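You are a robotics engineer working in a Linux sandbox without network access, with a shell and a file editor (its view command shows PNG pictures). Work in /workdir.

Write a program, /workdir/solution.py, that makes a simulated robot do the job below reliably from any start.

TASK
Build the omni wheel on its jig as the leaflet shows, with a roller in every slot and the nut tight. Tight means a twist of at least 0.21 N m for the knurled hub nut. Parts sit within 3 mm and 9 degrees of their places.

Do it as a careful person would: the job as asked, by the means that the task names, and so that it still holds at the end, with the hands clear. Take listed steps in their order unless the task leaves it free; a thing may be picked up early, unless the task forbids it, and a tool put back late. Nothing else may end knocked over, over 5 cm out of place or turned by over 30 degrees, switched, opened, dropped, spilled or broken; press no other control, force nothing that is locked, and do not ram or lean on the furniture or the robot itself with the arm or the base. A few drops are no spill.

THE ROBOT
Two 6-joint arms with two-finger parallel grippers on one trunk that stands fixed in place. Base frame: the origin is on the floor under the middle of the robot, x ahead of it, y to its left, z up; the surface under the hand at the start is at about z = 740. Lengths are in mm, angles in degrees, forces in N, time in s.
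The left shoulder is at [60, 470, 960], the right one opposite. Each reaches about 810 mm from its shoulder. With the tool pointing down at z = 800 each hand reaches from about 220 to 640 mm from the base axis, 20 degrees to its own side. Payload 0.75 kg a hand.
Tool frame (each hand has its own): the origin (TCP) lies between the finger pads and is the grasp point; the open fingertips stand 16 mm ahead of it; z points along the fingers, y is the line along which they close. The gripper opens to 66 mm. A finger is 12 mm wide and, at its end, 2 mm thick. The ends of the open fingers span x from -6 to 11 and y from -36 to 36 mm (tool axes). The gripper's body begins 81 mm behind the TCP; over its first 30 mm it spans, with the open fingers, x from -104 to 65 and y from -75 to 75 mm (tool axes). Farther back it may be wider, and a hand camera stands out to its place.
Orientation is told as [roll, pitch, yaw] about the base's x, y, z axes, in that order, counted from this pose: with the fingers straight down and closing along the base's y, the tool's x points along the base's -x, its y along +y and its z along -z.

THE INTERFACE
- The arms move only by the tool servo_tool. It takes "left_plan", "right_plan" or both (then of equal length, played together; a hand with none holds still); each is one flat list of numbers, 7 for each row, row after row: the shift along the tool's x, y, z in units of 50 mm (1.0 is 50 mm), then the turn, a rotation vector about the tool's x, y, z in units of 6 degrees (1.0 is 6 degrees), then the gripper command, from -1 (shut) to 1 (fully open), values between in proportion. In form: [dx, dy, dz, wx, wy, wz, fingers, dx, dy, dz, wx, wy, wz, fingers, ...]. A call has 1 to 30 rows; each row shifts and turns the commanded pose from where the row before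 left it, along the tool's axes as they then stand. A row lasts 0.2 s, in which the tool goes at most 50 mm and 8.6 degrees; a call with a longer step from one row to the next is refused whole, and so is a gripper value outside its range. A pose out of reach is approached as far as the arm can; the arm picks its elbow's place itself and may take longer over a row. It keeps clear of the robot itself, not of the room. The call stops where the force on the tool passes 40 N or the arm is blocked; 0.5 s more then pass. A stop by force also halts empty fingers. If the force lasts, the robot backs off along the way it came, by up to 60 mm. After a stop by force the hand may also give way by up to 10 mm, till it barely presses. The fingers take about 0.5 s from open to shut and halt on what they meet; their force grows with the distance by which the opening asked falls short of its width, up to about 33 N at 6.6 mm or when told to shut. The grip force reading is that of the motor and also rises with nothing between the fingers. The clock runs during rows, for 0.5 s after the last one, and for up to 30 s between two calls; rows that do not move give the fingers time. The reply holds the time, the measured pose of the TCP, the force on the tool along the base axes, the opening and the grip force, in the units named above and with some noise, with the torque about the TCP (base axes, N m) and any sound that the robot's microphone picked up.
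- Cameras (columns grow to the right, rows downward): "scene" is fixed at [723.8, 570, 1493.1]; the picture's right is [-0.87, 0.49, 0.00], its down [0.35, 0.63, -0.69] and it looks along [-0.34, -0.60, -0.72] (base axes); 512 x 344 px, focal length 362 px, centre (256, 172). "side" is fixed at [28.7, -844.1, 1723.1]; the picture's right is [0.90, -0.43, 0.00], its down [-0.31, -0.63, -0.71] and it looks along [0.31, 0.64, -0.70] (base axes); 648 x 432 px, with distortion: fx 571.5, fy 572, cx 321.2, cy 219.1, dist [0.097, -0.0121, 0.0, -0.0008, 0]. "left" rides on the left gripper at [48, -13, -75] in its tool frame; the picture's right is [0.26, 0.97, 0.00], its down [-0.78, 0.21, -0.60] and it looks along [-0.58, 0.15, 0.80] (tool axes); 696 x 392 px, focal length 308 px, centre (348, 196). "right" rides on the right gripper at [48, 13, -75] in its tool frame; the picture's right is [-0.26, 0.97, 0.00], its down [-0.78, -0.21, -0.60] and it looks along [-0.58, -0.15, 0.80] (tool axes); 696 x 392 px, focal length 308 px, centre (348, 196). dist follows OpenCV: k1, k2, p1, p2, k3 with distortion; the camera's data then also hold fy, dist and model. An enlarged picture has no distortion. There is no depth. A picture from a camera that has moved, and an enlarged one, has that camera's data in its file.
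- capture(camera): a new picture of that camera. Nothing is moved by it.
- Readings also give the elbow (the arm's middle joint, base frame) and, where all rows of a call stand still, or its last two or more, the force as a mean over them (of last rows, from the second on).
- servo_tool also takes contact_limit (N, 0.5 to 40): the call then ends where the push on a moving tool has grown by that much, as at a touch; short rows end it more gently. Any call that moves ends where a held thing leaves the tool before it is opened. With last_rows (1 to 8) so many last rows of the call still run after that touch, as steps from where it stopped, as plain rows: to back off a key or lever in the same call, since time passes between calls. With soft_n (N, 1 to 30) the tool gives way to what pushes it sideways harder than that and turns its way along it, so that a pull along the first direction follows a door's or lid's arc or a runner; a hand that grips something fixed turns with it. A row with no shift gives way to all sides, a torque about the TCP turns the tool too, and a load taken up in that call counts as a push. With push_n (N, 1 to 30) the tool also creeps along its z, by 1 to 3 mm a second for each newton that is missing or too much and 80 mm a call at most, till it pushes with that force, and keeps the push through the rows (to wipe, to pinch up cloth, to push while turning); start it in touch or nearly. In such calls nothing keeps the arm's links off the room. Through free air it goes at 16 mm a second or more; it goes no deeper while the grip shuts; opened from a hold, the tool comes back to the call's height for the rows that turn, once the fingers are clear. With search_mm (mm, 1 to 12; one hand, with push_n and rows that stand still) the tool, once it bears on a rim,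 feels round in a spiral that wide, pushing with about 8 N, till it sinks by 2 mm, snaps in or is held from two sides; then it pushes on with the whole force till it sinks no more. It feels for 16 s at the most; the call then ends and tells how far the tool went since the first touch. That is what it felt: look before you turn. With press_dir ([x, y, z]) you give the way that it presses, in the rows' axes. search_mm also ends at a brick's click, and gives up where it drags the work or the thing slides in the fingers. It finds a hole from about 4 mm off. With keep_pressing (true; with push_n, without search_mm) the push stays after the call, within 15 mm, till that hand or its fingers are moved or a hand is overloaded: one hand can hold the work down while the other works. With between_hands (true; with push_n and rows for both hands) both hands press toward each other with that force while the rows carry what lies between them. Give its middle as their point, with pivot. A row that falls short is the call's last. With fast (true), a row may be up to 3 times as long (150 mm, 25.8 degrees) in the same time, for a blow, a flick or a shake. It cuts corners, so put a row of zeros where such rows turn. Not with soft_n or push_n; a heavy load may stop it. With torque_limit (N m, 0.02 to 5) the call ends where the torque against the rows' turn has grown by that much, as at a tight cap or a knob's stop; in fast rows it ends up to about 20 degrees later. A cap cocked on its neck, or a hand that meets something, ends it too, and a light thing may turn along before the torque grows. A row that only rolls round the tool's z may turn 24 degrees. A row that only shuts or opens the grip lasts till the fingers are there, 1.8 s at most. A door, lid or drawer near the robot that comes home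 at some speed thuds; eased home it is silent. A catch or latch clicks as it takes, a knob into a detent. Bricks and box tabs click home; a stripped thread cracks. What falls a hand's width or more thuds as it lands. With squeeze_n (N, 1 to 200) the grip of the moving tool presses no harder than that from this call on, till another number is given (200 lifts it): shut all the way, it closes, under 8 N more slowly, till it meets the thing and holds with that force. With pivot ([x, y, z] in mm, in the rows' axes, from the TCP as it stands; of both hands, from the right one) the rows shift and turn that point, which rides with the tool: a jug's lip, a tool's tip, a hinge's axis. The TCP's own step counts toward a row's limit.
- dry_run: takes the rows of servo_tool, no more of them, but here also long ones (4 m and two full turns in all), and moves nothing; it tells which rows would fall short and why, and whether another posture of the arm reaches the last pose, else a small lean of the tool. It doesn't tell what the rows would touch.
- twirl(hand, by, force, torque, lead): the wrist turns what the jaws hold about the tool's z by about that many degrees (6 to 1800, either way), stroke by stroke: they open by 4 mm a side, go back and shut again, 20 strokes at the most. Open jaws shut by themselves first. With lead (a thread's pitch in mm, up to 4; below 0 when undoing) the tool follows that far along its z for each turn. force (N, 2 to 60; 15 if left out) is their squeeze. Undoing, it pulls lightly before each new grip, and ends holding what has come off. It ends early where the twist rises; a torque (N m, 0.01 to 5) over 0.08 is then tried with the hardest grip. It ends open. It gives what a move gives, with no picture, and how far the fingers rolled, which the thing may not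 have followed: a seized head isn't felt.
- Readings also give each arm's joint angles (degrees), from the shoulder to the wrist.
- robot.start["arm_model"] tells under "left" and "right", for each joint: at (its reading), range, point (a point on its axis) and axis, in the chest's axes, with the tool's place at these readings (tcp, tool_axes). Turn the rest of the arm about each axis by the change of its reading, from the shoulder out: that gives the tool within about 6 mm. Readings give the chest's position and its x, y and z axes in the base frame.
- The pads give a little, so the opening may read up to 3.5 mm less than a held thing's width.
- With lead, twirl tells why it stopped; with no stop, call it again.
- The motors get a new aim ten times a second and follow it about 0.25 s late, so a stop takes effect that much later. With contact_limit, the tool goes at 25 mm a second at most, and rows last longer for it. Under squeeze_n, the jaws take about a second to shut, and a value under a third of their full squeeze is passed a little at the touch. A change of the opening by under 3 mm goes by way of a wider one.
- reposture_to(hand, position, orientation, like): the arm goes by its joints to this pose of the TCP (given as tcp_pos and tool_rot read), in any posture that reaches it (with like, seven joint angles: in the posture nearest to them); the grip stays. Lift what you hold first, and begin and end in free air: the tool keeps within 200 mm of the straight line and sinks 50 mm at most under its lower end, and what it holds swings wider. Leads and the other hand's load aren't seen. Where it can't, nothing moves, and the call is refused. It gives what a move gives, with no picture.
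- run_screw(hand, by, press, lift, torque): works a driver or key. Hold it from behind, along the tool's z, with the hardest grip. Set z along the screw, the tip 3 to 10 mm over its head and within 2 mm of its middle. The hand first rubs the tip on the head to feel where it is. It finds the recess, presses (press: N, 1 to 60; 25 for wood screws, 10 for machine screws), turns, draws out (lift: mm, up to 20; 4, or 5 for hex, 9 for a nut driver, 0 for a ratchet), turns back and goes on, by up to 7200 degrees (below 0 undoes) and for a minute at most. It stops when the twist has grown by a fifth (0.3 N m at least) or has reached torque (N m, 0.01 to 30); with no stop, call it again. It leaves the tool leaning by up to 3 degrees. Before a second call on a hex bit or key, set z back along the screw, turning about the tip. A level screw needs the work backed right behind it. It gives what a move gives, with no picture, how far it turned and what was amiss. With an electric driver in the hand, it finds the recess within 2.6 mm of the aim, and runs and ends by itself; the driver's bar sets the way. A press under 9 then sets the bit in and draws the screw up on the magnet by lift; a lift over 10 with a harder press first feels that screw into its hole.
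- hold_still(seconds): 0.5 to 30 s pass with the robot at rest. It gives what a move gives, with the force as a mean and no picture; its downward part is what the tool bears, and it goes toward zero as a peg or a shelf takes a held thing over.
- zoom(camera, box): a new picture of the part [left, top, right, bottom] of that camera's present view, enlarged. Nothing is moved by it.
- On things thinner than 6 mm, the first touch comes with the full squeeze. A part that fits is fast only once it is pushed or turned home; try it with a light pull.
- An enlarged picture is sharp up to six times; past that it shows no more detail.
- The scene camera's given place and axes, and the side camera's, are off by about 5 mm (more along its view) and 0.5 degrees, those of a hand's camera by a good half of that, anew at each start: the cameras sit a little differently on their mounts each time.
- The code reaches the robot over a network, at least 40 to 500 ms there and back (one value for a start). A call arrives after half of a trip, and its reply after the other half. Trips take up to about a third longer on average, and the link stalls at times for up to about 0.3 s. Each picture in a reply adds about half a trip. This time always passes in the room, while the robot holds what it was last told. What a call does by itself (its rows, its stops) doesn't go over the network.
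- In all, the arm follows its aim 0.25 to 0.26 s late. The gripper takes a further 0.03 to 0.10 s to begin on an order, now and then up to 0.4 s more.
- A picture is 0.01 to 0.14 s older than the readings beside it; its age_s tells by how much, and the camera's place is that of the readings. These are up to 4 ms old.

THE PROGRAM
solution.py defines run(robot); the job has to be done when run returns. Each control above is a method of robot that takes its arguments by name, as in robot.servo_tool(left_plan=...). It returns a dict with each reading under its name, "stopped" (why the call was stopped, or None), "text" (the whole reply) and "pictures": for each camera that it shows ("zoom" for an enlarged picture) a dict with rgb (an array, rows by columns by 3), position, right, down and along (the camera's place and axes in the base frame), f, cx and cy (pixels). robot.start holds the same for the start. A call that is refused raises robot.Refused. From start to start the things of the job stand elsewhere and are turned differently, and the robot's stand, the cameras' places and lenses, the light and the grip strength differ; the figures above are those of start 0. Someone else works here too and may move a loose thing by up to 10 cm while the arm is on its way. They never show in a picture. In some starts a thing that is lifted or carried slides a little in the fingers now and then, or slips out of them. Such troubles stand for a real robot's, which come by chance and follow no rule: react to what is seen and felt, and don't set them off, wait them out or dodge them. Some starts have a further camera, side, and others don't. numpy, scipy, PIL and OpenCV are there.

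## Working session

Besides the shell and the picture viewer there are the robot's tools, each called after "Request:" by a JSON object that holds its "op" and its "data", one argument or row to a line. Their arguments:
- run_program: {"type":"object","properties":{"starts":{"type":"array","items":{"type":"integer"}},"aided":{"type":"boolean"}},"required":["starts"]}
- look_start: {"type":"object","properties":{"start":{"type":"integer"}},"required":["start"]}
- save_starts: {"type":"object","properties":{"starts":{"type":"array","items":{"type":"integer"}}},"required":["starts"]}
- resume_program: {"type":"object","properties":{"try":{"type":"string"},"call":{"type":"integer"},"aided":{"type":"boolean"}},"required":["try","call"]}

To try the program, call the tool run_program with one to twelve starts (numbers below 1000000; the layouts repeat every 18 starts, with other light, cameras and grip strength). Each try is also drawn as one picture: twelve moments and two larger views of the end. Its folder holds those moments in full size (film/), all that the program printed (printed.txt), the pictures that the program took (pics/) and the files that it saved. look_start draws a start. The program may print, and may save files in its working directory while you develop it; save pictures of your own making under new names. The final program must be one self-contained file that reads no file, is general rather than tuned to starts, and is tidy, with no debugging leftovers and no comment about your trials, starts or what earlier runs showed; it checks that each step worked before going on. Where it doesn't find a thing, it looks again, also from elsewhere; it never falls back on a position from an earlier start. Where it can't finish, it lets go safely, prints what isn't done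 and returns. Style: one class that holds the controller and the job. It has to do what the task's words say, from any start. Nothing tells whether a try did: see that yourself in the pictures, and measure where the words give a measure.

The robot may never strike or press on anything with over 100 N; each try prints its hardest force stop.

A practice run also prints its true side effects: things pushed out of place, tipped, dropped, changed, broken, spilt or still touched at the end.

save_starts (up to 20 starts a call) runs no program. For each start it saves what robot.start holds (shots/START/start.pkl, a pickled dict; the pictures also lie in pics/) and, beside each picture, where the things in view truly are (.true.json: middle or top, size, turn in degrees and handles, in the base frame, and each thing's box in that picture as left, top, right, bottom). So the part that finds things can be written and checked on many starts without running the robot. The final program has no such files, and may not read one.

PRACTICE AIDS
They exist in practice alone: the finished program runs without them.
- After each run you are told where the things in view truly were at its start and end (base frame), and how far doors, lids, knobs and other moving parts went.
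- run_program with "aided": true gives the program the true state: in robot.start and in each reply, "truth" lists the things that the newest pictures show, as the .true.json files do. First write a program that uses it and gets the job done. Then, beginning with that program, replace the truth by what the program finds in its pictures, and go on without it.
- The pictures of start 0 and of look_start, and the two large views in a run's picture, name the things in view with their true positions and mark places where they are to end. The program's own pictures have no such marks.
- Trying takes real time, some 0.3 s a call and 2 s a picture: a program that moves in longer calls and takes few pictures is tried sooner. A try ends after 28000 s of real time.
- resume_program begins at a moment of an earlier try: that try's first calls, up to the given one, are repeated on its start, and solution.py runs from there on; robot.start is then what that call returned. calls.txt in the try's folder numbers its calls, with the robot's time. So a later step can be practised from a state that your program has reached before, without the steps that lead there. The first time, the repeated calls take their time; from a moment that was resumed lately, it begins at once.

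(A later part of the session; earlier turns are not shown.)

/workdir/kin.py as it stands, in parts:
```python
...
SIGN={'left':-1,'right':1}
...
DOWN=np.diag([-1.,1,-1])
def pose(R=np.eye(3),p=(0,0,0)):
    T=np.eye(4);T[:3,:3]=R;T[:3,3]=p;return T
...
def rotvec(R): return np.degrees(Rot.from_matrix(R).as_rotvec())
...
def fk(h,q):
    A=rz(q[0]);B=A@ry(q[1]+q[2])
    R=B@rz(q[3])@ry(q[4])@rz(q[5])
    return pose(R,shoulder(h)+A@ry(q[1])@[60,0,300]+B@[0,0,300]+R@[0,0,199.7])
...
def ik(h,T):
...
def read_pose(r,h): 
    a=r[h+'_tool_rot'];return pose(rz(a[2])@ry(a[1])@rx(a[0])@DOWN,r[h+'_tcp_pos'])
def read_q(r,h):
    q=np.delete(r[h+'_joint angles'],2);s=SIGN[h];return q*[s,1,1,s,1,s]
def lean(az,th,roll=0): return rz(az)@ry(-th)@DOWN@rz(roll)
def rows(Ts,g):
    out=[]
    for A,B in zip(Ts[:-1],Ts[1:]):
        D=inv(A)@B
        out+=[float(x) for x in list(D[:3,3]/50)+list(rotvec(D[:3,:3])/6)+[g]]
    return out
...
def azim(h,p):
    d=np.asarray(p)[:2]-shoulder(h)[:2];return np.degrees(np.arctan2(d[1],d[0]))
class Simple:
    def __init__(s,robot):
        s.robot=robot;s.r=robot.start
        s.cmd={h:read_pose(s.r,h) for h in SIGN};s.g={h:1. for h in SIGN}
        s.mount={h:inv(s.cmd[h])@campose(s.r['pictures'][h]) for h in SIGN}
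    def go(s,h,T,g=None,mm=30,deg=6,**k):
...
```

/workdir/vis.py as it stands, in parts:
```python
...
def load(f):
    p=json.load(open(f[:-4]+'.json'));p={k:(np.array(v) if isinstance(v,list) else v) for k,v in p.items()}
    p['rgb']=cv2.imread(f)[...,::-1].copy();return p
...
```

Request:
{"op": "run_program", "data": {
  "starts": [1,4,10],
  "aided": true
}}

```text
start 1: the program ran to its end; ended at 313 s after 204 calls; force stops 0; side effects: none; picture: runs/008_start1/film.png
truly, at the start (base frame, mm): hexagon hub middle [428.0, -129.0, 773.0], turned -112.0 degrees; slotted plate middle [628.0, 200.0, 748.0], turned -78.0 degrees; spoked plate middle [648.0, -190.0, 750.0], turned -95.0 degrees; clamp collar middle [468.0, 49.0, 744.0], turned -93.0 degrees; rubber roller middle [415.0, 299.0, 756.0], turned -72.0 degrees; rubber roller middle [430.0, 253.0, 756.0], turned -72.0 degrees; rubber roller middle [445.0, 207.0, 756.0], turned -72.0 degrees; rubber roller middle [468.0, 316.0, 756.0], turned -72.0 degrees; rubber roller middle [483.0, 271.0, 756.0], turned -72.0 degrees; rubber roller middle [498.0, 225.0, 756.0], turned -72.0 degrees; rubber roller middle [435.0, -243.0, 756.0], turned -90.0 degrees; rubber roller middle [435.0, -291.0, 756.0], turned -90.0 degrees; rubber roller middle [435.0, -339.0, 756.0], turned -90.0 degrees; rubber roller middle [491.0, -244.0, 756.0], turned -90.0 degrees; rubber roller middle [491.0, -292.0, 756.0], turned -90.0 degrees; rubber roller middle [491.0, -340.0, 756.0], turned -90.0 degrees
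truly, at the end (base frame, mm): hexagon hub middle [428.0, -129.0, 773.0], turned -112.0 degrees; slotted plate middle [628.0, 200.0, 748.0], turned -78.0 degrees; spoked plate middle [648.0, -190.0, 750.0], turned -95.0 degrees; clamp collar middle [468.0, 49.0, 744.0], turned -93.0 degrees; rubber roller middle [415.0, 299.0, 756.0], turned -72.0 degrees; rubber roller middle [430.0, 253.0, 756.0], turned -72.0 degrees; rubber roller middle [445.0, 207.0, 756.0], turned -72.0 degrees; rubber roller middle [468.0, 316.0, 756.0], turned -72.0 degrees; rubber roller middle [483.0, 271.0, 756.0], turned -72.0 degrees; rubber roller middle [498.0, 225.0, 756.0], turned -72.0 degrees; rubber roller middle [435.0, -243.0, 756.0], turned -90.0 degrees; rubber roller middle [435.0, -291.0, 756.0], turned -90.0 degrees; rubber roller middle [435.0, -339.0, 756.0], turned -90.0 degrees; rubber roller middle [491.0, -244.0, 756.0], turned -90.0 degrees; rubber roller middle [491.0, -292.0, 756.0], turned -90.0 degrees; rubber roller middle [491.0, -340.0, 756.0], turned -90.0 degrees
time_s: 1.6
left_tcp_pos: [299.4, 298.6, 994.3]
left_tool_rot: [0.2, 1.0, -29.8]
left_contact_force: [4.6, -4.3, 0.9]
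left_wrist_torque: [0.03, 0.05, 0.13]
left_width: 65.8
left_grip_force: 0.1
left_joint angles: [35.7, -10.0, 0.0, 113.8, -0.1, 77.2, 5.9]
left_elbow: [64.3, 465.8, 1267.4]
right_tcp_
time_s: 3.3
left_tcp_pos: [299.0, 298.9, 994.0]
left_tool_rot: [0.2, 1.0, -29.8]
left_contact_force: [3.6, -3.4, 0.6]
left_wrist_torque: [0.02, 0.06, 0.08]
left_width: 65.8
left_grip_force: 0.0
left_joint angles: [35.7, -10.1, 0.0, 114.0, -0.1, 77.1, 5.8]
left_elbow: [64.3, 465.8, 1267.4]
right_tcp_

start 4: the program ran to its end; ended at 352 s after 204 calls; force stops 0; side effects: none; picture: runs/008_start4/film.png
truly, at the start (base frame, mm): hexagon hub middle [375.0, -81.0, 773.0], turned -106.0 degrees; slotted plate middle [637.0, 164.0, 748.0], turned -72.0 degrees; spoked plate middle [644.0, -205.0, 750.0], turned -95.0 degrees; clamp collar middle [482.0, 130.0, 744.0], turned -118.0 degrees; rubber roller middle [400.0, 323.0, 756.0], turned -58.0 degrees; rubber roller middle [425.0, 282.0, 756.0], turned -58.0 degrees; rubber roller middle [451.0, 241.0, 756.0], turned -58.0 degrees; rubber roller middle [447.0, 353.0, 756.0], turned -58.0 degrees; rubber roller middle [473.0, 312.0, 756.0], turned -58.0 degrees; rubber roller middle [498.0, 271.0, 756.0], turned -58.0 degrees; rubber roller middle [474.0, -220.0, 756.0], turned -111.0 degrees; rubber roller middle [457.0, -265.0, 756.0], turned -111.0 degrees; rubber roller middle [439.0, -309.0, 756.0], turned -111.0 degrees; rubber roller middle [526.0, -240.0, 756.0], turned -111.0 degrees; rubber roller middle [509.0, -285.0, 756.0], turned -111.0 degrees; rubber roller middle [491.0, -330.0, 756.0], turned -111.0 degrees
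truly, at the end (base frame, mm): hexagon hub middle [375.0, -81.0, 773.0], turned -106.0 degrees; slotted plate middle [637.0, 164.0, 748.0], turned -72.0 degrees; spoked plate middle [644.0, -205.0, 750.0], turned -95.0 degrees; clamp collar middle [482.0, 130.0, 744.0], turned -118.0 degrees; rubber roller middle [400.0, 323.0, 756.0], turned -58.0 degrees; rubber roller middle [425.0, 282.0, 756.0], turned -58.0 degrees; rubber roller middle [451.0, 241.0, 756.0], turned -58.0 degrees; rubber roller middle [447.0, 353.0, 756.0], turned -58.0 degrees; rubber roller middle [473.0, 312.0, 756.0], turned -58.0 degrees; rubber roller middle [498.0, 271.0, 756.0], turned -58.0 degrees; rubber roller middle [474.0, -220.0, 756.0], turned -111.0 degrees; rubber roller middle [457.0, -265.0, 756.0], turned -111.0 degrees; rubber roller middle [439.0, -309.0, 756.0], turned -111.0 degrees; rubber roller middle [526.0, -240.0, 756.0], turned -111.0 degrees; rubber roller middle [509.0, -285.0, 756.0], turned -111.0 degrees; rubber roller middle [491.0, -330.0, 756.0], turned -111.0 degrees
time_s: 1.7
left_tcp_pos: [299.3, 298.2, 994.5]
left_tool_rot: [0.2, 1.0, -29.8]
left_contact_force: [4.7, -4.0, 1.0]
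left_wrist_torque: [0.07, 0.11, 0.08]
left_width: 66.1
left_grip_force: 0.1
left_joint angles: [35.7, -9.9, 0.0, 113.7, -0.1, 77.3, 5.9]
left_elbow: [66.2, 464.8, 1266.4]
right_tcp_p
time_s: 3.6
left_tcp_pos: [298.8, 298.7, 994.0]
left_tool_rot: [0.2, 1.0, -29.8]
left_contact_force: [3.9, -3.4, 1.8]
left_wrist_torque: [0.02, 0.05, 0.01]
left_width: 66.1
left_grip_force: 0.0
left_joint angles: [35.7, -10.0, 0.0, 113.9, -0.1, 77.2, 5.9]
left_elbow: [68.4, 467.6, 1264.2]
right_tcp_

start 10: the program ran to its end; ended at 300 s after 204 calls; force stops 0; side effects: none; picture: runs/008_start10/film.png
truly, at the start (base frame, mm): hexagon hub middle [416.0, -57.0, 773.0], turned -105.0 degrees; slotted plate middle [621.0, 194.0, 748.0], turned -81.0 degrees; spoked plate middle [531.0, -173.0, 750.0], turned -101.0 degrees; clamp collar middle [468.0, 28.0, 744.0], turned -80.0 degrees; rubber roller middle [416.0, 321.0, 756.0], turned -98.0 degrees; rubber roller middle [409.0, 273.0, 756.0], turned -98.0 degrees; rubber roller middle [403.0, 226.0, 756.0], turned -98.0 degrees; rubber roller middle [471.0, 314.0, 756.0], turned -98.0 degrees; rubber roller middle [465.0, 266.0, 756.0], turned -98.0 degrees; rubber roller middle [458.0, 218.0, 756.0], turned -98.0 degrees; rubber roller middle [339.0, -196.0, 756.0], turned -92.0 degrees; rubber roller middle [337.0, -244.0, 756.0], turned -92.0 degrees; rubber roller middle [336.0, -292.0, 756.0], turned -92.0 degrees; rubber roller middle [395.0, -198.0, 756.0], turned -92.0 degrees; rubber roller middle [393.0, -246.0, 756.0], turned -92.0 degrees; rubber roller middle [392.0, -293.0, 756.0], turned -92.0 degrees
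truly, at the end (base frame, mm): hexagon hub middle [416.0, -57.0, 773.0], turned -105.0 degrees; slotted plate middle [621.0, 194.0, 748.0], turned -81.0 degrees; spoked plate middle [531.0, -173.0, 750.0], turned -101.0 degrees; clamp collar middle [468.0, 28.0, 744.0], turned -80.0 degrees; rubber roller middle [416.0, 321.0, 756.0], turned -98.0 degrees; rubber roller middle [409.0, 273.0, 756.0], turned -98.0 degrees; rubber roller middle [403.0, 226.0, 756.0], turned -98.0 degrees; rubber roller middle [471.0, 314.0, 756.0], turned -98.0 degrees; rubber roller middle [465.0, 266.0, 756.0], turned -98.0 degrees; rubber roller middle [458.0, 218.0, 756.0], turned -98.0 degrees; rubber roller middle [339.0, -196.0, 756.0], turned -92.0 degrees; rubber roller middle [337.0, -244.0, 756.0], turned -92.0 degrees; rubber roller middle [336.0, -292.0, 756.0], turned -92.0 degrees; rubber roller middle [395.0, -198.0, 756.0], turned -92.0 degrees; rubber roller middle [393.0, -246.0, 756.0], turned -92.0 degrees; rubber roller middle [392.0, -293.0, 756.0], turned -92.0 degrees
time_s: 1.8
left_tcp_pos: [298.7, 298.2, 994.8]
left_tool_rot: [0.2, 1.3, -29.8]
left_contact_force: [3.9, -3.9, 0.9]
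left_wrist_torque: [-0.02, 0.06, 0.08]
left_width: 66.2
left_grip_force: 0.1
left_joint angles: [35.8, -9.8, 0.0, 113.5, 0.0, 77.6, 5.9]
left_elbow: [64.4, 464.3, 1265.7]
right_tcp_p
time_s: 3.3
left_tcp_pos: [298.4, 298.5, 994.3]
left_tool_rot: [0.2, 1.3, -29.9]
left_contact_force: [3.0, -3.7, 1.2]
left_wrist_torque: [0.0, 0.09, 0.03]
left_width: 66.2
left_grip_force: 0.1
left_joint angles: [35.8, -9.9, 0.0, 113.7, 0.0, 77.5, 5.9]
left_elbow: [64.4, 464.3, 1265.7]
right_tcp_pos
```

```bash
cd /workdir && cat > t8.py <<'EOF'
from kin import *
import pickle
np.set_printoptions(precision=2,suppress=True,linewidth=190)
for sn in (1,):
    L=pickle.load(open(f'runs/008_start{sn}/log.pkl','rb'));prev=None
    for h,tag,cmd,r in L[:60]:
        q=ik(h,read_pose(r,h));qc=ik(h,cmd)
        t=tag if isinstance(tag,str) else tag[0]
        if t in('inc','hold'): print(t,'   moved',(q-prev)*tag[1], tag[2:] )
        else: print(h,t,'' if isinstance(tag,str) else tag[1],'lag',qc-q,'q',q.round(), (q-read_q(r,h)) if t=='arrive' else '')
        prev=q
EOF
python3 t8.py
```

```text
left repo  lag [ 0.36 -0.97 -0.14 -0.1   0.1   0.58] q [-36. -10. 114.   0.  77.  -6.] 
right repo  lag [-0.6  -1.15 -0.06  0.17 -0.11 -0.64] q [ 36. -10. 114.  -0.  77.   6.] 
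right arrive  lag [ 0.15 -0.34 -1.37 -0.23 -0.04  0.35] q [ 51.  28.  89. -19.  42.  82.] [ 0.04 -0.07  0.16 -0.02 -0.02  0.09]
right slow [ 1 -1  1 -1  1 -1] lag [ 0.27 -1.93 -0.12 -0.21  0.06 -0.29] q [ 52.  28.  89. -20.  44.  81.] 
inc    moved [-0.01  0.09  0.15 -0.02 -0.09  0.1 ] (0.05,)
inc    moved [ 0.07  0.02 -0.01  0.04  0.14 -0.08] (0.05,)
inc    moved [0.1  0.08 0.15 0.14 0.39 0.27] (0.1,)
inc    moved [ 0.12  0.18  0.08 -0.11  0.04  0.27] (0.2,)
right quick [-1  1 -1  1 -1  1] lag [-0.39 -0.5  -1.32  0.68  0.01 -0.07] q [ 50.  30.  88. -19.  41.  83.] 
right arrive  lag [-0.12 -0.37 -0.34 -0.24 -0.42 -0.16] q [35. 31. 92. -5. 29. -5.] [ 0.02 -0.1   0.09  0.13 -0.1  -0.08]
right slow [-1  1  1  1  1  1] lag [-0.35 -0.31 -0.28  0.06  0.05  0.41] q [33. 32. 93. -4. 30. -4.] 
inc    moved [ 0.1   0.1   0.16  0.26 -0.04 -0.14] (0.05,)
inc    moved [0.06 0.08 0.07 0.25 0.28 0.07] (0.05,)
inc    moved [ 0.1   0.19 -0.04  0.17  0.28  0.  ] (0.1,)
inc    moved [ 0.16  0.1   0.32 -0.34 -0.2   0.6 ] (0.2,)
right quick [ 1 -1 -1 -1 -1 -1] lag [ 0.02 -1.98 -1.01  0.36 -0.4  -1.01] q [36. 31. 91. -7. 28. -5.] 
right arrive  lag [-0.13 -1.81  0.02 -0.18 -0.16 -0.33] q [ 26.  22. 100.   1.  56. -84.] [-0.06 -0.02  0.08  0.01 -0.01  0.01]
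right slow [ 1 -1 -1  1  1  1] lag [ 0.49 -1.87 -0.53 -0.04 -0.38  0.79] q [ 27.  20.  99.   3.  57. -83.] 
hold    moved [-0.02  0.08  0.03  0.1   0.01 -0.06] ()
inc    moved [ 0.07  0.03  0.16 -0.03  0.09  0.09] (0.05,)
inc    moved [ 0.11  0.07  0.01 -0.    0.09  0.02] (0.05,)
inc    moved [ 0.03  0.3   0.03  0.13 -0.11  0.39] (0.1,)
inc    moved [ 0.28 -0.01  0.26 -0.01  0.43  0.39] (0.2,)
right quick [-1  1  1 -1 -1 -1] lag [-0.37 -0.25 -0.27 -0.03 -0.17 -0.33] q [ 25.  21. 101.   0.  55. -85.] 
right arrive  lag [ 0.41 -0.48 -1.01 -0.57 -0.23  0.99] q [29. 35. 81.  1. 39. 62.] [ 0.05 -0.13  0.11 -0.18 -0.07  0.18]
right slow [-1 -1 -1  1 -1  1] lag [-0.02 -2.03 -0.89 -0.36 -0.32  0.76] q [28. 35. 80.  3. 37. 64.] 
inc    moved [-0.01  0.02  0.18 -0.07  0.15 -0.02] (0.05,)
inc    moved [ 0.02  0.02  0.03  0.07 -0.18 -0.03] (0.05,)
inc    moved [ 0.03  0.03  0.18 -0.32 -0.    0.76] (0.1,)
inc    moved [ 0.03  0.14  0.24  0.39  0.23 -0.02] (0.2,)
right quick [ 1  1  1 -1  1 -1] lag [ 0.02 -0.13 -0.7  -0.19  0.28 -0.35] q [30. 36. 82. -0. 39. 63.] 
right arrive  lag [ 0.37 -0.52 -0.96 -0.2  -0.23 -0.41] q [ 34.  40.  69.  -6.  50. -37.] [-0.06 -0.12  0.16  0.04 -0.12  0.04]
right slow [-1 -1  1 -1  1  1] lag [-0.26 -2.1  -0.3  -0.29 -0.06  0.42] q [ 34.  40.  70.  -7.  52. -36.] 
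inc    moved [ 0.02  0.05  0.02  0.06  0.11 -0.01] (0.05,)
inc    moved [ 0.1  -0.   -0.02 -0.14  0.07 -0.18] (0.05,)
inc    moved [ 0.04  0.12 -0.01  0.32  0.54  0.41] (0.1,)
inc    moved [0.25 0.28 0.41 0.21 0.05 0.23] (0.2,)
right quick [ 1  1 -1  1 -1 -1] lag [ 0.07 -0.27 -1.54 -0.05  0.03 -0.19] q [ 36.  41.  68.  -5.  49. -38.] 
right arrive  lag [-0.18 -0.79 -0.53 -0.27 -0.33  0.74] q [37. 56. 40. -3. 78. 39.] [-0.01 -0.02  0.05 -0.06  0.    0.  ]
right slow [-1 -1 -1 -1  1  1] lag [-0.26 -2.68 -0.27 -0.43 -0.75  0.51] q [36. 57. 38. -4. 80. 41.] 
hold    moved [ 0.06  0.04  0.44  0.25  0.18 -0.05] ()
inc    moved [-0.02 -0.01  0.08  0.09  0.14  0.13] (0.05,)
inc    moved [ 0.    0.03  0.43 -0.04  0.04 -0.05] (0.05,)
inc    moved [ 0.04  0.27 -0.5  -0.03  0.02  0.28] (0.1,)
inc    moved [0.18 0.13 0.19 0.35 0.09 0.15] (0.2,)
right quick [ 1  1  1  1 -1 -1] lag [-0.06 -0.82  0.26  0.13 -0.71 -0.48] q [38. 57. 40. -2. 77. 39.] 
right arrive  lag [ 0.49 -1.67  0.04 -0.56 -0.66  1.42] q [ 43.  22. 103.   6.  35.  65.] [-0.01 -0.09  0.07 -0.06 -0.    0.12]
right slow [ 1  1 -1  1  1  1] lag [ 0.45 -0.35 -0.96 -0.23 -0.04  1.04] q [ 45.  22. 103.   8.  36.  67.] 
inc    moved [0.02 0.02 0.04 0.08 0.04 0.09] (0.05,)
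inc    moved [-0.    0.01  0.04 -0.01  0.03  0.01] (0.05,)
inc    moved [ 0.19  0.14  0.2  -0.01  0.29  0.36] (0.1,)
inc    moved [0.09 0.12 0.18 0.52 0.41 0.16] (0.2,)
right quick [-1 -1  1 -1 -1 -1] lag [-0.22 -1.79  0.2  -0.11 -0.69 -0.05] q [ 43.  21. 104.   5.  34.  65.] 
right arrive  lag [-0.42 -1.24 -0.18  0.41 -0.3  -0.97] q [  21.   19.  110.   12.   29. -105.] [-0.06 -0.07  0.09  0.2  -0.09 -0.11]
right slow [ 1 -1 -1  1 -1  1] lag [ 0.4  -1.6  -0.71  0.1  -0.38  0.46] q [  21.   18.  109.   14.   27. -105.] 
inc    moved [ 0.03  0.04 -0.04  0.13  0.09  0.05] (0.05,)
inc    moved [ 0.11  0.05  0.13 -0.09 -0.16  0.33] (0.05,)
inc    moved [ 0.16  0.2  -0.06 -0.05  0.18  0.2 ] (0.1,)
inc    moved [0.13 0.07 0.26 0.43 0.26 0.08] (0.2,)
right quick [-1  1  1 -1  1 -1] lag [-0.29 -0.4   0.34  0.25 -0.51 -0.42] q [  20.   19.  111.   11.   30. -107.] 
```

```bash
cd /workdir && cat > t8.py <<'EOF'
from kin import *
import pickle
np.set_printoptions(precision=2,suppress=True,linewidth=190)
for sn in (1,):
    L=pickle.load(open(f'runs/008_start{sn}/log.pkl','rb'));prev=None
    for h,tag,cmd,r in L[2:46]:
        q=read_q(r,h);qc=ik(h,cmd);T=read_pose(r,h);F=fk(h,q)
        t=tag if isinstance(tag,str) else tag[0]
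        print(t[:4],'lag',qc-q,'dp',T[:3,3]-cmd[:3,3],'dr',rotvec(T[:3,:3]@cmd[:3,:3].T),'fk-read',F[:3,3]-T[:3,3],rotvec(F[:3,:3]@T[:3,:3].T))
    print({k:v for k,v in r.items() if k!='text'})
    print(L[20][3]['text'])
EOF
python3 t8.py
```

```text
arri lag [ 0.19 -0.41 -1.21 -0.25 -0.06  0.43] dp [ -4.45  -6.98 -11.71] dr [-1.37  1.21  0.05] fk-read [0.7  0.33 0.29] [ 0.03 -0.05  0.02]
slow lag [ 0.29 -2.01 -0.11 -0.25  0.04 -0.27] dp [ -0.48  -3.76 -18.78] dr [-1.34  1.42 -0.6 ] fk-read [ 0.04 -0.23 -0.69] [-0.06  0.08 -0.03]
inc lag [ 0.24 -1.96 -0.16 -0.3   0.09 -0.32] dp [ -0.34  -4.01 -18.93] dr [-1.25  1.44 -0.6 ] fk-read [-0.59  0.38 -0.35] [-0.06  0.08 -0.03]
inc lag [ 0.29 -2.01 -0.11 -0.25  0.14 -0.37] dp [ -0.41  -3.95 -18.98] dr [-1.25  1.49 -0.74] fk-read [ 0.11  0.27 -0.38] [-0.02 -0.02  0.05]
inc lag [ 0.39 -2.11 -0.01 -0.35 -0.26  0.03] dp [ -0.85  -5.13 -19.67] dr [-1.64  1.6  -0.66] fk-read [ 0.77  0.02 -0.46] [-0.08  0.06  0.06]
inc lag [ 0.39 -2.11 -0.01 -0.55 -0.06 -0.17] dp [ -0.32  -4.29 -19.16] dr [-1.29  1.67 -0.76] fk-read [ 0.11  0.03 -0.88] [-0.08  0.06 -0.04]
quic lag [-0.31 -0.51 -1.21  0.45  0.04  0.23] dp [ -6.44  -4.14 -12.37] dr [-1.75  0.71  0.64] fk-read [0.55 0.26 0.45] [0.11 0.03 0.09]
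arri lag [-0.1  -0.47 -0.25 -0.12 -0.52 -0.24] dp [-4.04 -1.07 -6.4 ] dr [-0.42  1.07 -0.18] fk-read [ 0.29 -0.27 -0.53] [-0.11  0.04 -0.02]
slow lag [-0.3  -0.37 -0.15 -0.02 -0.02  0.56] dp [-3.63  1.49 -4.42] dr [-0.49  0.34  0.76] fk-read [ 0.6  -0.05  0.09] [-0.   -0.    0.03]
inc lag [-0.35 -0.42 -0.3  -0.07  0.13  0.61] dp [-4.05  1.14 -5.38] dr [-0.45  0.45  0.77] fk-read [ 0.22  0.47 -0.06] [-0.05 -0.06  0.1 ]
inc lag [-0.3  -0.47 -0.25 -0.32 -0.12  0.66] dp [-4.97  0.79 -6.14] dr [-0.47  0.78  0.62] fk-read [0.66 0.4  0.14] [-0.01 -0.08  0.09]
inc lag [-0.3  -0.57 -0.15 -0.42 -0.32  0.76] dp [-4.91  0.89 -6.36] dr [-0.52  0.89  0.66] fk-read [ 0.3   0.27 -0.27] [-0.04 -0.    0.08]
inc lag [-0.3  -0.47 -0.25 -0.02  0.08  0.46] dp [-3.97  0.89 -5.44] dr [-0.52  0.42  0.67] fk-read [ 0.44  0.22 -0.2 ] [0.03 0.03 0.05]
quic lag [-0.   -2.07 -0.85  0.18 -0.52 -0.84] dp [ -7.73  -6.68 -26.55] dr [-1.78  2.82 -0.73] fk-read [ 0.08  0.61 -0.07] [0.02 0.07 0.06]
arri lag [-0.19 -1.83  0.1  -0.18 -0.18 -0.32] dp [ -3.69  -0.15 -13.65] dr [-0.7   1.84 -0.29] fk-read [0.16 0.55 0.19] [ 0.01 -0.04  0.07]
slow lag [ 0.51 -1.93 -0.5  -0.08 -0.28  0.78] dp [ -4.47  -6.32 -16.98] dr [-1.28  2.43  0.3 ] fk-read [ 0.44  0.09 -0.34] [ 0.05 -0.04 -0.07]
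hold lag [ 0.51 -1.83 -0.4  -0.08 -0.38  0.78] dp [ -4.27  -6.02 -16.18] dr [-1.15  2.36  0.3 ] fk-read [ 0.59 -0.02  0.08] [-0.03 -0.07 -0.06]
inc lag [ 0.46 -1.88 -0.25 -0.03 -0.43  0.83] dp [ -3.78  -5.87 -15.81] dr [-1.18  2.29  0.31] fk-read [0.59 0.35 0.02] [-0.01 -0.06  0.05]
inc lag [ 0.41 -1.93 -0.3   0.02 -0.48  0.88] dp [ -4.18  -5.73 -15.83] dr [-1.25  2.31  0.44] fk-read [ 0.42  0.17 -0.61] [-0.05  0.03  0.06]
inc lag [ 0.51 -1.63 -0.4   0.02 -0.28  0.58] dp [ -3.38  -5.84 -14.59] dr [-1.06  2.03  0.06] fk-read [ 0.51 -0.16 -0.02] [-0.05 -0.04  0.03]
inc lag [ 0.41 -1.83 -0.4   0.22 -0.48  0.38] dp [ -3.97  -6.15 -16.  ] dr [-1.4   2.3   0.05] fk-read [ 0.22 -0.11 -0.25] [-0.05 -0.02  0.04]
quic lag [-0.39 -0.33 -0.1   0.02 -0.18 -0.32] dp [-3.66  1.45 -3.15] dr [-0.25  0.64  0.02] fk-read [0.8  0.33 0.15] [-0.01 -0.09  0.05]
arri lag [ 0.46 -0.61 -0.89 -0.75 -0.29  1.17] dp [ -4.63  -5.88 -11.43] dr [-0.74  1.53  0.23] fk-read [ 0.2   0.01 -0.73] [0.04 0.11 0.04]
slow lag [-0.04 -2.11 -0.79 -0.45 -0.29  0.97] dp [ -7.7   -2.86 -27.28] dr [-1.53  2.83  0.56] fk-read [ 0.24  0.51 -0.16] [ 0.01 -0.05  0.15]
inc lag [-0.09 -2.16 -0.64 -0.4  -0.24  1.02] dp [ -7.    -2.09 -26.63] dr [-1.57  2.59  0.72] fk-read [ 0.15  0.52 -0.31] [0.05 0.03 0.1 ]
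inc lag [-0.14 -2.21 -0.69 -0.35 -0.49  0.97] dp [ -7.89  -2.13 -27.48] dr [-1.7   2.83  0.82] fk-read [-0.11  0.46 -0.74] [0.02 0.1  0.04]
inc lag [-0.24 -2.21 -0.59  0.15 -0.69  0.27] dp [ -7.78  -2.19 -27.98] dr [-1.8   2.9   0.48] fk-read [-0.24  0.53 -0.03] [-0.04  0.07  0.07]
inc lag [-0.34 -2.31 -0.49 -0.05 -0.59  0.47] dp [ -8.44  -0.1  -28.4 ] dr [-1.74  2.92  0.77] fk-read [0.5  0.15 0.07] [ 0.02  0.   -0.02]
quic lag [ 0.06 -0.21 -0.59 -0.25  0.21 -0.23] dp [-2.97 -1.47 -5.14] dr [-0.01  0.63 -0.43] fk-read [ 0.35 -0.13 -0.25] [-0.01  0.04  0.03]
arri lag [ 0.31 -0.64 -0.8  -0.16 -0.35 -0.36] dp [ -3.16  -6.32 -11.83] dr [-0.68  1.57 -0.83] fk-read [-0.09  0.55 -0.41] [-0.09  0.04  0.1 ]
slow lag [-0.29 -2.24 -0.1  -0.36 -0.15  0.54] dp [ -5.8    0.35 -23.62] dr [-1.27  2.16  0.56] fk-read [ 0.2   0.63 -0.34] [-0.    0.04  0.1 ]
inc lag [-0.24 -2.19 -0.05 -0.31 -0.2   0.59] dp [ -5.98   0.6  -23.47] dr [-1.32  2.17  0.65] fk-read [ 0.87 -0.08  0.3 ] [ 0.01 -0.04  0.02]
inc lag [-0.29 -2.24 -0.1  -0.36 -0.25  0.64] dp [ -5.85   0.75 -23.63] dr [-1.24  2.24  0.76] fk-read [-0.    0.04 -0.42] [-0.13  0.03 -0.01]
inc lag [-0.29 -2.24  0.   -0.26 -0.65  0.54] dp [ -6.49   0.24 -23.14] dr [-1.48  2.41  0.54] fk-read [ 0.19 -0.2  -0.68] [-0.1   0.06  0.09]
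inc lag [-0.29 -2.14 -0.2  -0.26 -0.45  0.44] dp [ -6.56  -0.36 -23.36] dr [-1.46  2.4   0.49] fk-read [ 0.1   0.38 -0.38] [-0.02  0.02  0.07]
quic lag [ 0.11 -0.34 -1.4   0.04 -0.05 -0.16] dp [ -5.86  -5.03 -12.63] dr [-0.93  1.51 -0.26] fk-read [ 0.63 -0.34  0.06] [-0.09 -0.05  0.01]
arri lag [-0.19 -0.82 -0.48 -0.33 -0.33  0.75] dp [ -5.39  -0.6  -11.51] dr [-0.88  1.45  0.88] fk-read [-0.08  0.36  0.01] [0.06 0.01 0.01]
slow lag [-0.29 -2.82 -0.08 -0.43 -0.93  0.55] dp [ -8.78  -1.18 -30.3 ] dr [-1.9   3.24  0.68] fk-read [-0.28  0.18 -0.43] [-0.07  0.1   0.06]
hold lag [-0.19 -2.72  0.32 -0.13 -1.03  0.55] dp [ -6.98  -1.68 -27.4 ] dr [-1.93  2.84  0.68] fk-read [ 0.24 -0.21 -0.01] [-0.05 -0.   -0.03]
inc lag [-0.24 -2.77  0.27 -0.18 -0.98  0.6 ] dp [ -7.54  -1.34 -27.91] dr [-2.02  2.92  0.66] fk-read [ 0.34 -0.01 -0.31] [ 0.05 -0.01  0.08]
inc lag [-0.29 -2.72  0.42 -0.23 -0.93  0.65] dp [ -6.8    0.19 -26.01] dr [-1.75  2.66  0.8 ] fk-read [-0.1  -0.46 -0.84] [-0.05  0.07  0.05]
inc lag [-0.39 -2.62  0.02 -0.33 -0.93  0.45] dp [ -8.72   0.18 -27.53] dr [-1.81  3.02  0.69] fk-read [-0.01 -0.03 -0.55] [-0.05  0.02  0.05]
inc lag [-0.39 -2.82  0.22 -0.23 -0.93  0.55] dp [ -8.22   0.15 -28.26] dr [-1.92  2.91  0.78] fk-read [ 0.15  0.08 -0.81] [-0.03  0.07  0.07]
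quic lag [-0.09 -1.02  0.62  0.07 -0.93 -0.35] dp [-2.57 -1.81 -7.4 ] dr [-0.85  0.93 -0.42] fk-read [-0.07  0.61 -0.17] [0.01 0.08 0.14]
{'stopped': None, 'time_s': 83.0, 'left_tcp_pos': [298.3, 300.9, 994.5], 'left_tool_rot': [0.3, 0.8, -29.9], 'left_contact_force': [0.1, -0.8, -0.2], 'left_wrist_torque': [0.0, 0.04, 0.05], 'left_width': 65.8, 'left_grip_force': 0.0, 'left_joint angles': [35.5, -10.5, 0.0, 114.3, -0.2, 77.1, 5.6], 'left_elbow': [63.7, 466.9, 1265.7], 'right_tcp_pos': [534.5, -101.5, 834.9], 'right_tool_rot': [1.8, -5.3, -0.4], 'right_contact_force': [-0.3, 0.6, 2.4], 'right_wrist_torque': [-0.08, 0.02, -0.08], 'right_width': 65.9, 'right_grip_force': 0.0, 'right_joint angles': [38.5, 57.5, 0.0, 39.6, -1.9, 77.7, 39.0], 'right_elbow': [283.5, -295.8, 1072.9], "right joints allow a turn about the tool's z of": [130.0, -210.0], 'chest position': [-0.1, -0.1, 960.0], 'chest axes': [[1.0, 0.0, 0.0], [0.0, 1.0, 0.0], [0.0, 0.0, 1.0]]}
time_s: 37.1
left_tcp_pos: [298.4, 300.5, 993.8]
left_tool_rot: [0.3, 0.9, -29.8]
left_contact_force: [1.3, -0.6, -0.3]
left_wrist_torque: [0.03, 0.05, 0.06]
left_width: 65.8
left_grip_force: 0.0
left_joint angles: [35.5, -10.3, 0.0, 114.3, -0.2, 77.1, 5.7]
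left_elbow: [64.9, 468.3, 1264.8]
right_tcp_pos: [443.5, -263.6, 877.5]
right_tool_rot: [-3.3, -2.9, 109.0]
right_contact_force: [1.6, -0.2, -3.1]
right_wrist_torque: [-0.01, -0.09, 0.1]
right_width: 65.9
right_grip_force: 0.0
right_joint angles: [27.2, 20.3, 0.0, 98.5, 2.8, 57.6, -83.2]
right_elbow: [198.5, -396.0, 1223.1]
right joints allow a turn about the tool's z of: [250.0, -90.0]
chest position: [-0.1, -0.1, 960.0]
chest axes: [[1.0, 0.0, 0.0], [0.0, 1.0, 0.0], [0.0, 0.0, 1.0]]
```

```bash
cd /workdir && cat > solution.py <<'EOF'
import sys;sys.path.insert(0,'/workdir')
from kin import *
import pickle,time
np.set_printoptions(precision=2,suppress=True,linewidth=190)
def rpy(R): return [float(x) for x in Rot.from_matrix(R@DOWN.T).as_euler('xyz',degrees=True)]
def run(robot):
    s=Simple(robot);log=[];rng=np.random.default_rng(2)
    def rec(h,tag):
        r={k:v for k,v in s.r.items() if k not in('truth','pictures')}
        log.append((h,tag,s.cmd[h].copy(),r))
    def repo(h,T):
        s.r=robot.reposture_to(hand=h,position=[float(x) for x in T[:3,3]],orientation=rpy(T[:3,:3]));s.cmd[h]=T;rec(h,'repo')
    def jgo(h,q,n=1):
        q0=ik(h,s.cmd[h]);Ts=[s.cmd[h]]+[fk(h,q0+(q-q0)*(i+1)/n) for i in range(n)]
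        s.r=robot.servo_tool(**{h+'_plan':rows(Ts,1.)});s.cmd[h]=Ts[-1]
    h='right';repo(h,pose(lean(30*SIGN[h],0),[300,-300*SIGN[h],1000]))
    P=np.array([540,-20,850]);T=pose(lean(azim(h,P),35,0),P);q=ik(h,T)
    s.go(h,T);rec(h,'arrive')
    for i in range(10): s.r=robot.hold_still(seconds=0.5);rec(h,'hold')
    for i in range(10): jgo(h,q);rec(h,'zero')
    for k in range(3): s.r=robot.hold_still(seconds=5);rec(h,'hold5')
    for i in range(10): jgo(h,q);rec(h,'zero')
    for i in range(24): s.go(h,pose(p=[0,0,-0.5])@s.cmd[h]);rec(h,'down')
    for i in range(14): s.go(h,pose(p=[0.5,-0.5,0])@s.cmd[h]);rec(h,'side')
    for i in range(6): s.r=robot.hold_still(seconds=0.5);rec(h,'hold')
    pickle.dump(log,open('log.pkl','wb'))
EOF
```

```text
(no output)
```

Request:
{"op": "run_program", "data": {
  "starts": [1],
  "aided": true
}}

```text
start 1: the program ran to its end; ended at 99 s after 79 calls; force stops 0; side effects: none; picture: runs/009_start1/film.png
truly, at the start (base frame, mm): hexagon hub middle [428.0, -129.0, 773.0], turned -112.0 degrees; slotted plate middle [628.0, 200.0, 748.0], turned -78.0 degrees; spoked plate middle [648.0, -190.0, 750.0], turned -95.0 degrees; clamp collar middle [468.0, 49.0, 744.0], turned -93.0 degrees; rubber roller middle [415.0, 299.0, 756.0], turned -72.0 degrees; rubber roller middle [430.0, 253.0, 756.0], turned -72.0 degrees; rubber roller middle [445.0, 207.0, 756.0], turned -72.0 degrees; rubber roller middle [468.0, 316.0, 756.0], turned -72.0 degrees; rubber roller middle [483.0, 271.0, 756.0], turned -72.0 degrees; rubber roller middle [498.0, 225.0, 756.0], turned -72.0 degrees; rubber roller middle [435.0, -243.0, 756.0], turned -90.0 degrees; rubber roller middle [435.0, -291.0, 756.0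], turned -90.0 degrees; rubber roller middle [435.0, -339.0, 756.0], turned -90.0 degrees; rubber roller middle [491.0, -244.0, 756.0], turned -90.0 degrees; rubber roller middle [491.0, -292.0, 756.0], turned -90.0 degrees; rubber roller middle [491.0, -340.0, 756.0], turned -90.0 degrees
truly, at the end (base frame, mm): hexagon hub middle [428.0, -129.0, 773.0], turned -112.0 degrees; slotted plate middle [628.0, 200.0, 748.0], turned -78.0 degrees; spoked plate middle [648.0, -190.0, 750.0], turned -95.0 degrees; clamp collar middle [468.0, 49.0, 744.0], turned -93.0 degrees; rubber roller middle [415.0, 299.0, 756.0], turned -72.0 degrees; rubber roller middle [430.0, 253.0, 756.0], turned -72.0 degrees; rubber roller middle [445.0, 207.0, 756.0], turned -72.0 degrees; rubber roller middle [468.0, 316.0, 756.0], turned -72.0 degrees; rubber roller middle [483.0, 271.0, 756.0], turned -72.0 degrees; rubber roller middle [498.0, 225.0, 756.0], turned -72.0 degrees; rubber roller middle [435.0, -243.0, 756.0], turned -90.0 degrees; rubber roller middle [435.0, -291.0, 756.0], turned -90.0 degrees; rubber roller middle [435.0, -339.0, 756.0], turned -90.0 degrees; rubber roller middle [491.0, -244.0, 756.0], turned -90.0 degrees; rubber roller middle [491.0, -292.0, 756.0], turned -90.0 degrees; rubber roller middle [491.0, -340.0, 756.0], turned -90.0 degrees
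```

```bash
cd /workdir && cat > t8.py <<'EOF'
from kin import *
import pickle
np.set_printoptions(precision=1,suppress=True,linewidth=190)
L=pickle.load(open(f'runs/009_start1/log.pkl','rb'));prev=None
for h,tag,cmd,r in L[1:]:
    q=read_q(r,h);qc=ik(h,cmd);T=read_pose(r,h)
    print(tag[:5],r['time_s'],'q',q,'lag',qc-q,'p',T[:3,3])
EOF
python3 t8.py
```

```text
arriv 5.1 q [42.8 48.3 63.7 -0.1 35.1  0.4] lag [ 0.4 -0.7 -1.   0.1 -0.4 -0.4] p [537.3 -28.4 835.2]
hold 6.4 q [42.8 48.6 63.2  0.  35.1  0.4] lag [ 0.4 -1.  -0.5  0.  -0.4 -0.4] p [538.3 -27.2 835.2]
hold 7.6 q [42.8 48.6 63.2  0.  35.1  0.4] lag [ 0.4 -1.  -0.5  0.  -0.4 -0.4] p [538.3 -27.  835.2]
hold 8.9 q [42.8 48.6 63.1  0.  35.2  0.4] lag [ 0.4 -1.  -0.4  0.  -0.5 -0.4] p [538.3 -26.8 835.2]
hold 10.2 q [42.8 48.6 63.1  0.  35.2  0.4] lag [ 0.4 -1.  -0.4  0.  -0.5 -0.4] p [538.2 -26.6 835.1]
hold 11.4 q [42.9 48.7 63.1  0.  35.2  0.4] lag [ 0.3 -1.1 -0.4  0.  -0.5 -0.4] p [538.2 -26.4 835.2]
hold 12.7 q [42.9 48.7 63.1  0.  35.2  0.4] lag [ 0.3 -1.1 -0.4  0.  -0.5 -0.4] p [538.2 -26.2 835.1]
hold 13.9 q [42.9 48.7 63.   0.  35.2  0.4] lag [ 0.3 -1.1 -0.3  0.  -0.5 -0.4] p [538.2 -26.1 835.1]
hold 15.2 q [42.9 48.7 63.   0.  35.2  0.4] lag [ 0.3 -1.1 -0.3  0.  -0.5 -0.4] p [538.2 -26.2 835.2]
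hold 16.4 q [42.9 48.7 63.   0.  35.2  0.4] lag [ 0.3 -1.1 -0.3  0.  -0.5 -0.4] p [538.2 -26.1 835.2]
hold 17.7 q [42.9 48.7 63.   0.  35.2  0.4] lag [ 0.3 -1.1 -0.3  0.  -0.5 -0.4] p [538.2 -26.  835.1]
zero 18.6 q [42.9 48.7 62.9  0.  35.2  0.4] lag [ 0.3 -1.1 -0.2  0.  -0.5 -0.4] p [538.2 -25.9 835.1]
zero 19.6 q [42.9 48.8 62.9  0.  35.2  0.4] lag [ 0.3 -1.2 -0.2  0.  -0.5 -0.4] p [538.1 -25.8 835.1]
zero 20.6 q [42.9 48.8 62.9  0.  35.2  0.3] lag [ 0.3 -1.2 -0.2  0.  -0.5 -0.3] p [538.1 -25.7 835. ]
zero 21.5 q [42.9 48.8 62.9  0.  35.2  0.3] lag [ 0.3 -1.2 -0.2  0.  -0.5 -0.3] p [538.1 -25.  834.9]
zero 22.5 q [42.9 48.8 62.9  0.  35.2  0.3] lag [ 0.3 -1.2 -0.2  0.  -0.5 -0.3] p [538.  -25.  834.9]
zero 23.4 q [42.9 48.8 62.9  0.  35.2  0.3] lag [ 0.3 -1.2 -0.2  0.  -0.5 -0.3] p [538.  -24.9 834.8]
zero 24.4 q [43.  48.8 62.9  0.  35.2  0.3] lag [ 0.2 -1.2 -0.2  0.  -0.5 -0.3] p [538.  -24.8 834.8]
zero 25.3 q [43.  48.8 62.9  0.  35.2  0.3] lag [ 0.2 -1.2 -0.2  0.  -0.5 -0.3] p [537.9 -24.8 834.7]
zero 26.3 q [43.  48.8 62.9  0.  35.2  0.3] lag [ 0.2 -1.2 -0.2  0.  -0.5 -0.3] p [537.9 -24.7 834.7]
zero 27.3 q [43.  48.8 62.9  0.  35.2  0.3] lag [ 0.2 -1.2 -0.2  0.  -0.5 -0.3] p [537.9 -24.6 834.6]
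hold5 33.1 q [43.  48.9 62.8  0.  35.2  0.3] lag [ 0.2 -1.3 -0.1  0.  -0.5 -0.3] p [537.7 -24.5 834.3]
hold5 38.9 q [43.  48.9 62.8  0.  35.2  0.3] lag [ 0.2 -1.3 -0.1  0.  -0.5 -0.3] p [537.5 -24.3 834. ]
hold5 44.7 q [43.  49.  62.8  0.  35.2  0.3] lag [ 0.2 -1.4 -0.1  0.  -0.5 -0.3] p [537.3 -24.2 833.7]
zero 45.6 q [43.  49.  62.8  0.  35.2  0.3] lag [ 0.2 -1.4 -0.1  0.  -0.5 -0.3] p [537.3 -24.2 833.6]
zero 46.6 q [43.1 49.  62.8  0.  35.2  0.3] lag [ 0.1 -1.4 -0.1  0.  -0.5 -0.3] p [537.3 -24.2 833.6]
zero 47.5 q [43.1 49.  62.8  0.  35.2  0.2] lag [ 0.1 -1.4 -0.1  0.  -0.5 -0.2] p [537.2 -24.2 833.5]
zero 48.5 q [43.1 49.  62.8  0.  35.2  0.2] lag [ 0.1 -1.4 -0.1  0.  -0.5 -0.2] p [537.2 -24.1 833.5]
zero 49.5 q [43.1 49.  62.8  0.  35.2  0.2] lag [ 0.1 -1.4 -0.1  0.  -0.5 -0.2] p [537.2 -24.1 833.4]
zero 50.4 q [43.1 49.  62.8  0.  35.2  0.2] lag [ 0.1 -1.4 -0.1  0.  -0.5 -0.2] p [537.2 -24.1 833.4]
zero 51.4 q [43.1 49.  62.8  0.  35.2  0.2] lag [ 0.1 -1.4 -0.1  0.  -0.5 -0.2] p [537.1 -24.1 833.4]
zero 52.3 q [43.1 49.  62.8  0.  35.2  0.2] lag [ 0.1 -1.4 -0.1  0.  -0.5 -0.2] p [537.1 -24.  833.3]
zero 53.3 q [43.1 49.  62.8  0.  35.2  0.2] lag [ 0.1 -1.4 -0.1  0.  -0.5 -0.2] p [537.1 -24.  833.3]
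zero 54.3 q [43.1 49.  62.8  0.  35.2  0.2] lag [ 0.1 -1.4 -0.1  0.  -0.5 -0.2] p [537.1 -24.  833.2]
down 55.2 q [43.1 49.  62.8  0.  35.2  0.2] lag [ 0.1 -1.3 -0.1  0.  -0.6 -0.2] p [537.1 -24.  833.2]
down 56.1 q [43.1 49.  62.8  0.  35.2  0.2] lag [ 0.1 -1.3 -0.1  0.  -0.7 -0.2] p [536.9 -24.  833.1]
down 57.1 q [43.1 49.  62.8  0.  35.   0.2] lag [ 0.1 -1.2 -0.   0.  -0.5 -0.2] p [537.2 -23.7 833.3]
down 58.1 q [43.1 49.  62.8  0.  35.   0.2] lag [ 0.1 -1.2 -0.   0.  -0.6 -0.2] p [537.1 -23.7 833.2]
down 59.1 q [43.1 49.  62.8  0.  35.   0.2] lag [ 0.1 -1.2 -0.   0.  -0.6 -0.2] p [537.  -23.7 833. ]
down 60.0 q [43.1 49.  62.8  0.  35.   0.2] lag [ 0.1 -1.1  0.   0.  -0.7 -0.2] p [537.1 -23.7 833. ]
down 61.0 q [43.1 49.  62.8  0.  35.   0.2] lag [ 0.1 -1.1  0.   0.  -0.8 -0.2] p [537.  -23.7 832.9]
down 61.9 q [43.1 49.  62.8  0.  34.9  0.2] lag [ 0.1 -1.   0.1  0.  -0.7 -0.2] p [537.2 -23.5 832.9]
down 62.9 q [43.1 49.1 62.8  0.  34.8  0.2] lag [ 0.1 -1.1  0.1  0.  -0.7 -0.2] p [537.2 -23.1 833. ]
down 63.9 q [43.1 49.1 62.8  0.  34.7  0.2] lag [ 0.1 -1.   0.1  0.  -0.7 -0.2] p [537.3 -23.  832.9]
down 64.9 q [43.1 49.1 62.9  0.  34.7  0.2] lag [ 0.1 -1.   0.   0.  -0.7 -0.2] p [537.3 -23.  832.8]
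down 65.8 q [43.1 49.1 63.   0.  34.4  0.2] lag [ 0.1 -1.  -0.1  0.  -0.5 -0.2] p [537.5 -23.1 832.3]
down 66.8 q [43.1 49.1 63.   0.  34.4  0.2] lag [ 0.1 -0.9 -0.   0.  -0.5 -0.2] p [537.3 -23.2 832.1]
down 67.8 q [43.1 49.1 63.   0.  34.4  0.2] lag [ 0.1 -0.9 -0.   0.  -0.6 -0.2] p [537.2 -23.2 831.8]
down 68.7 q [43.1 49.1 63.1  0.  34.4  0.2] lag [ 0.1 -0.8 -0.1  0.  -0.7 -0.2] p [537.  -23.1 831.4]
down 69.7 q [43.1 49.1 63.   0.  34.4  0.2] lag [ 0.1 -0.8  0.   0.  -0.7 -0.2] p [537.  -23.1 831.3]
down 70.7 q [43.1 49.2 63.   0.  34.4  0.2] lag [ 0.1 -0.8  0.   0.  -0.8 -0.2] p [537.  -23.1 830.9]
down 71.6 q [43.1 49.2 63.2  0.  34.2  0.2] lag [ 0.1 -0.8 -0.2  0.  -0.6 -0.2] p [537.2 -23.1 830.1]
down 72.6 q [43.1 49.2 63.2  0.  34.1  0.2] lag [ 0.1 -0.8 -0.1  0.  -0.6 -0.2] p [537.2 -23.  829.9]
down 73.5 q [43.1 49.2 63.2  0.  34.   0.2] lag [ 0.1 -0.7 -0.1  0.  -0.6 -0.2] p [537.3 -22.8 829.9]
down 74.5 q [43.1 49.2 63.2  0.  34.   0.2] lag [ 0.1 -0.7 -0.1  0.  -0.6 -0.2] p [537.2 -22.9 829.6]
down 75.5 q [43.1 49.2 63.3  0.  33.9  0.2] lag [ 0.1 -0.6 -0.2  0.  -0.6 -0.2] p [537.  -23.1 829.5]
down 76.4 q [43.1 49.3 63.3  0.  33.9  0.2] lag [ 0.1 -0.7 -0.2  0.  -0.7 -0.2] p [536.9 -23.2 829.3]
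down 77.3 q [43.1 49.3 63.3  0.  33.9  0.2] lag [ 0.1 -0.6 -0.2  0.  -0.7 -0.2] p [536.9 -23.1 829.1]
side 78.3 q [43.1 49.3 63.3  0.  33.9  0.2] lag [-0.  -0.6 -0.2  0.1 -0.7 -0.3] p [536.8 -23.1 829. ]
side 79.3 q [43.1 49.3 63.3  0.1 33.9  0.2] lag [-0.1 -0.6 -0.2  0.1 -0.7 -0.5] p [536.7 -23.1 828.6]
side 80.2 q [43.1 49.3 63.3  0.1 33.8  0.2] lag [-0.2 -0.6 -0.2  0.1 -0.6 -0.6] p [536.6 -23.3 828.1]
side 81.2 q [43.1 49.3 63.3  0.2 33.8  0. ] lag [-0.2 -0.6 -0.2  0.1 -0.6 -0.5] p [536.5 -23.2 827.9]
side 82.2 q [43.1 49.4 63.6  0.3 33.5 -0.2] lag [-0.3 -0.7 -0.5  0.1 -0.3 -0.4] p [536.3 -23.  827.1]
side 83.2 q [43.1 49.4 63.8  0.4 33.3 -0.3] lag [-0.4 -0.7 -0.7  0.1 -0.1 -0.5] p [536.3 -23.2 826. ]
side 84.1 q [43.  49.4 63.8  0.5 33.3 -0.5] lag [-0.4 -0.7 -0.7  0.  -0.1 -0.4] p [536.7 -23.7 825.8]
side 85.1 q [43.  49.4 63.7  0.5 33.3 -0.6] lag [-0.4 -0.7 -0.6  0.1 -0.1 -0.4] p [536.9 -24.2 825.7]
side 86.1 q [42.9 49.4 63.7  0.6 33.3 -0.7] lag [-0.4 -0.7 -0.7  0.1 -0.1 -0.4] p [537.6 -24.5 825.6]
side 87.0 q [42.8 49.4 63.8  0.7 33.3 -0.9] lag [-0.4 -0.7 -0.8  0.1 -0.1 -0.4] p [538.2 -25.8 825.5]
side 88.0 q [42.7 49.4 63.8  0.8 33.3 -1. ] lag [-0.4 -0.7 -0.8  0.1 -0.  -0.4] p [538.7 -26.2 825.4]
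side 89.0 q [42.7 49.4 63.7  0.8 33.3 -1. ] lag [-0.4 -0.7 -0.7  0.1 -0.  -0.5] p [539.  -26.4 825.6]
side 90.1 q [42.6 49.4 63.7  0.9 33.3 -1.2] lag [-0.4 -0.6 -0.7  0.1 -0.  -0.4] p [539.8 -27.2 825.2]
side 91.0 q [42.5 49.5 63.7  0.9 33.3 -1.2] lag [-0.4 -0.7 -0.7  0.2 -0.  -0.6] p [539.9 -27.3 825.1]
hold 92.3 q [42.5 49.5 63.7  0.9 33.3 -1.2] lag [-0.4 -0.7 -0.7  0.2 -0.  -0.6] p [540.  -27.4 824.9]
hold 93.5 q [42.5 49.5 63.8  0.9 33.3 -1.2] lag [-0.4 -0.7 -0.8  0.2 -0.  -0.6] p [540.  -27.6 824.7]
hold 94.8 q [42.5 49.5 63.8  1.  33.3 -1.3] lag [-0.4 -0.7 -0.8  0.1 -0.  -0.5] p [540.2 -27.6 824.9]
hold 96.0 q [42.5 49.5 63.8  1.  33.3 -1.3] lag [-0.4 -0.7 -0.8  0.1 -0.  -0.5] p [540.2 -27.7 824.7]
hold 97.2 q [42.5 49.5 63.8  1.  33.3 -1.3] lag [-0.4 -0.7 -0.8  0.1 -0.  -0.5] p [540.3 -27.9 824.6]
hold 98.5 q [42.5 49.5 63.8  1.  33.3 -1.3] lag [-0.4 -0.7 -0.8  0.1 -0.  -0.5] p [540.3 -28.  824.4]
```

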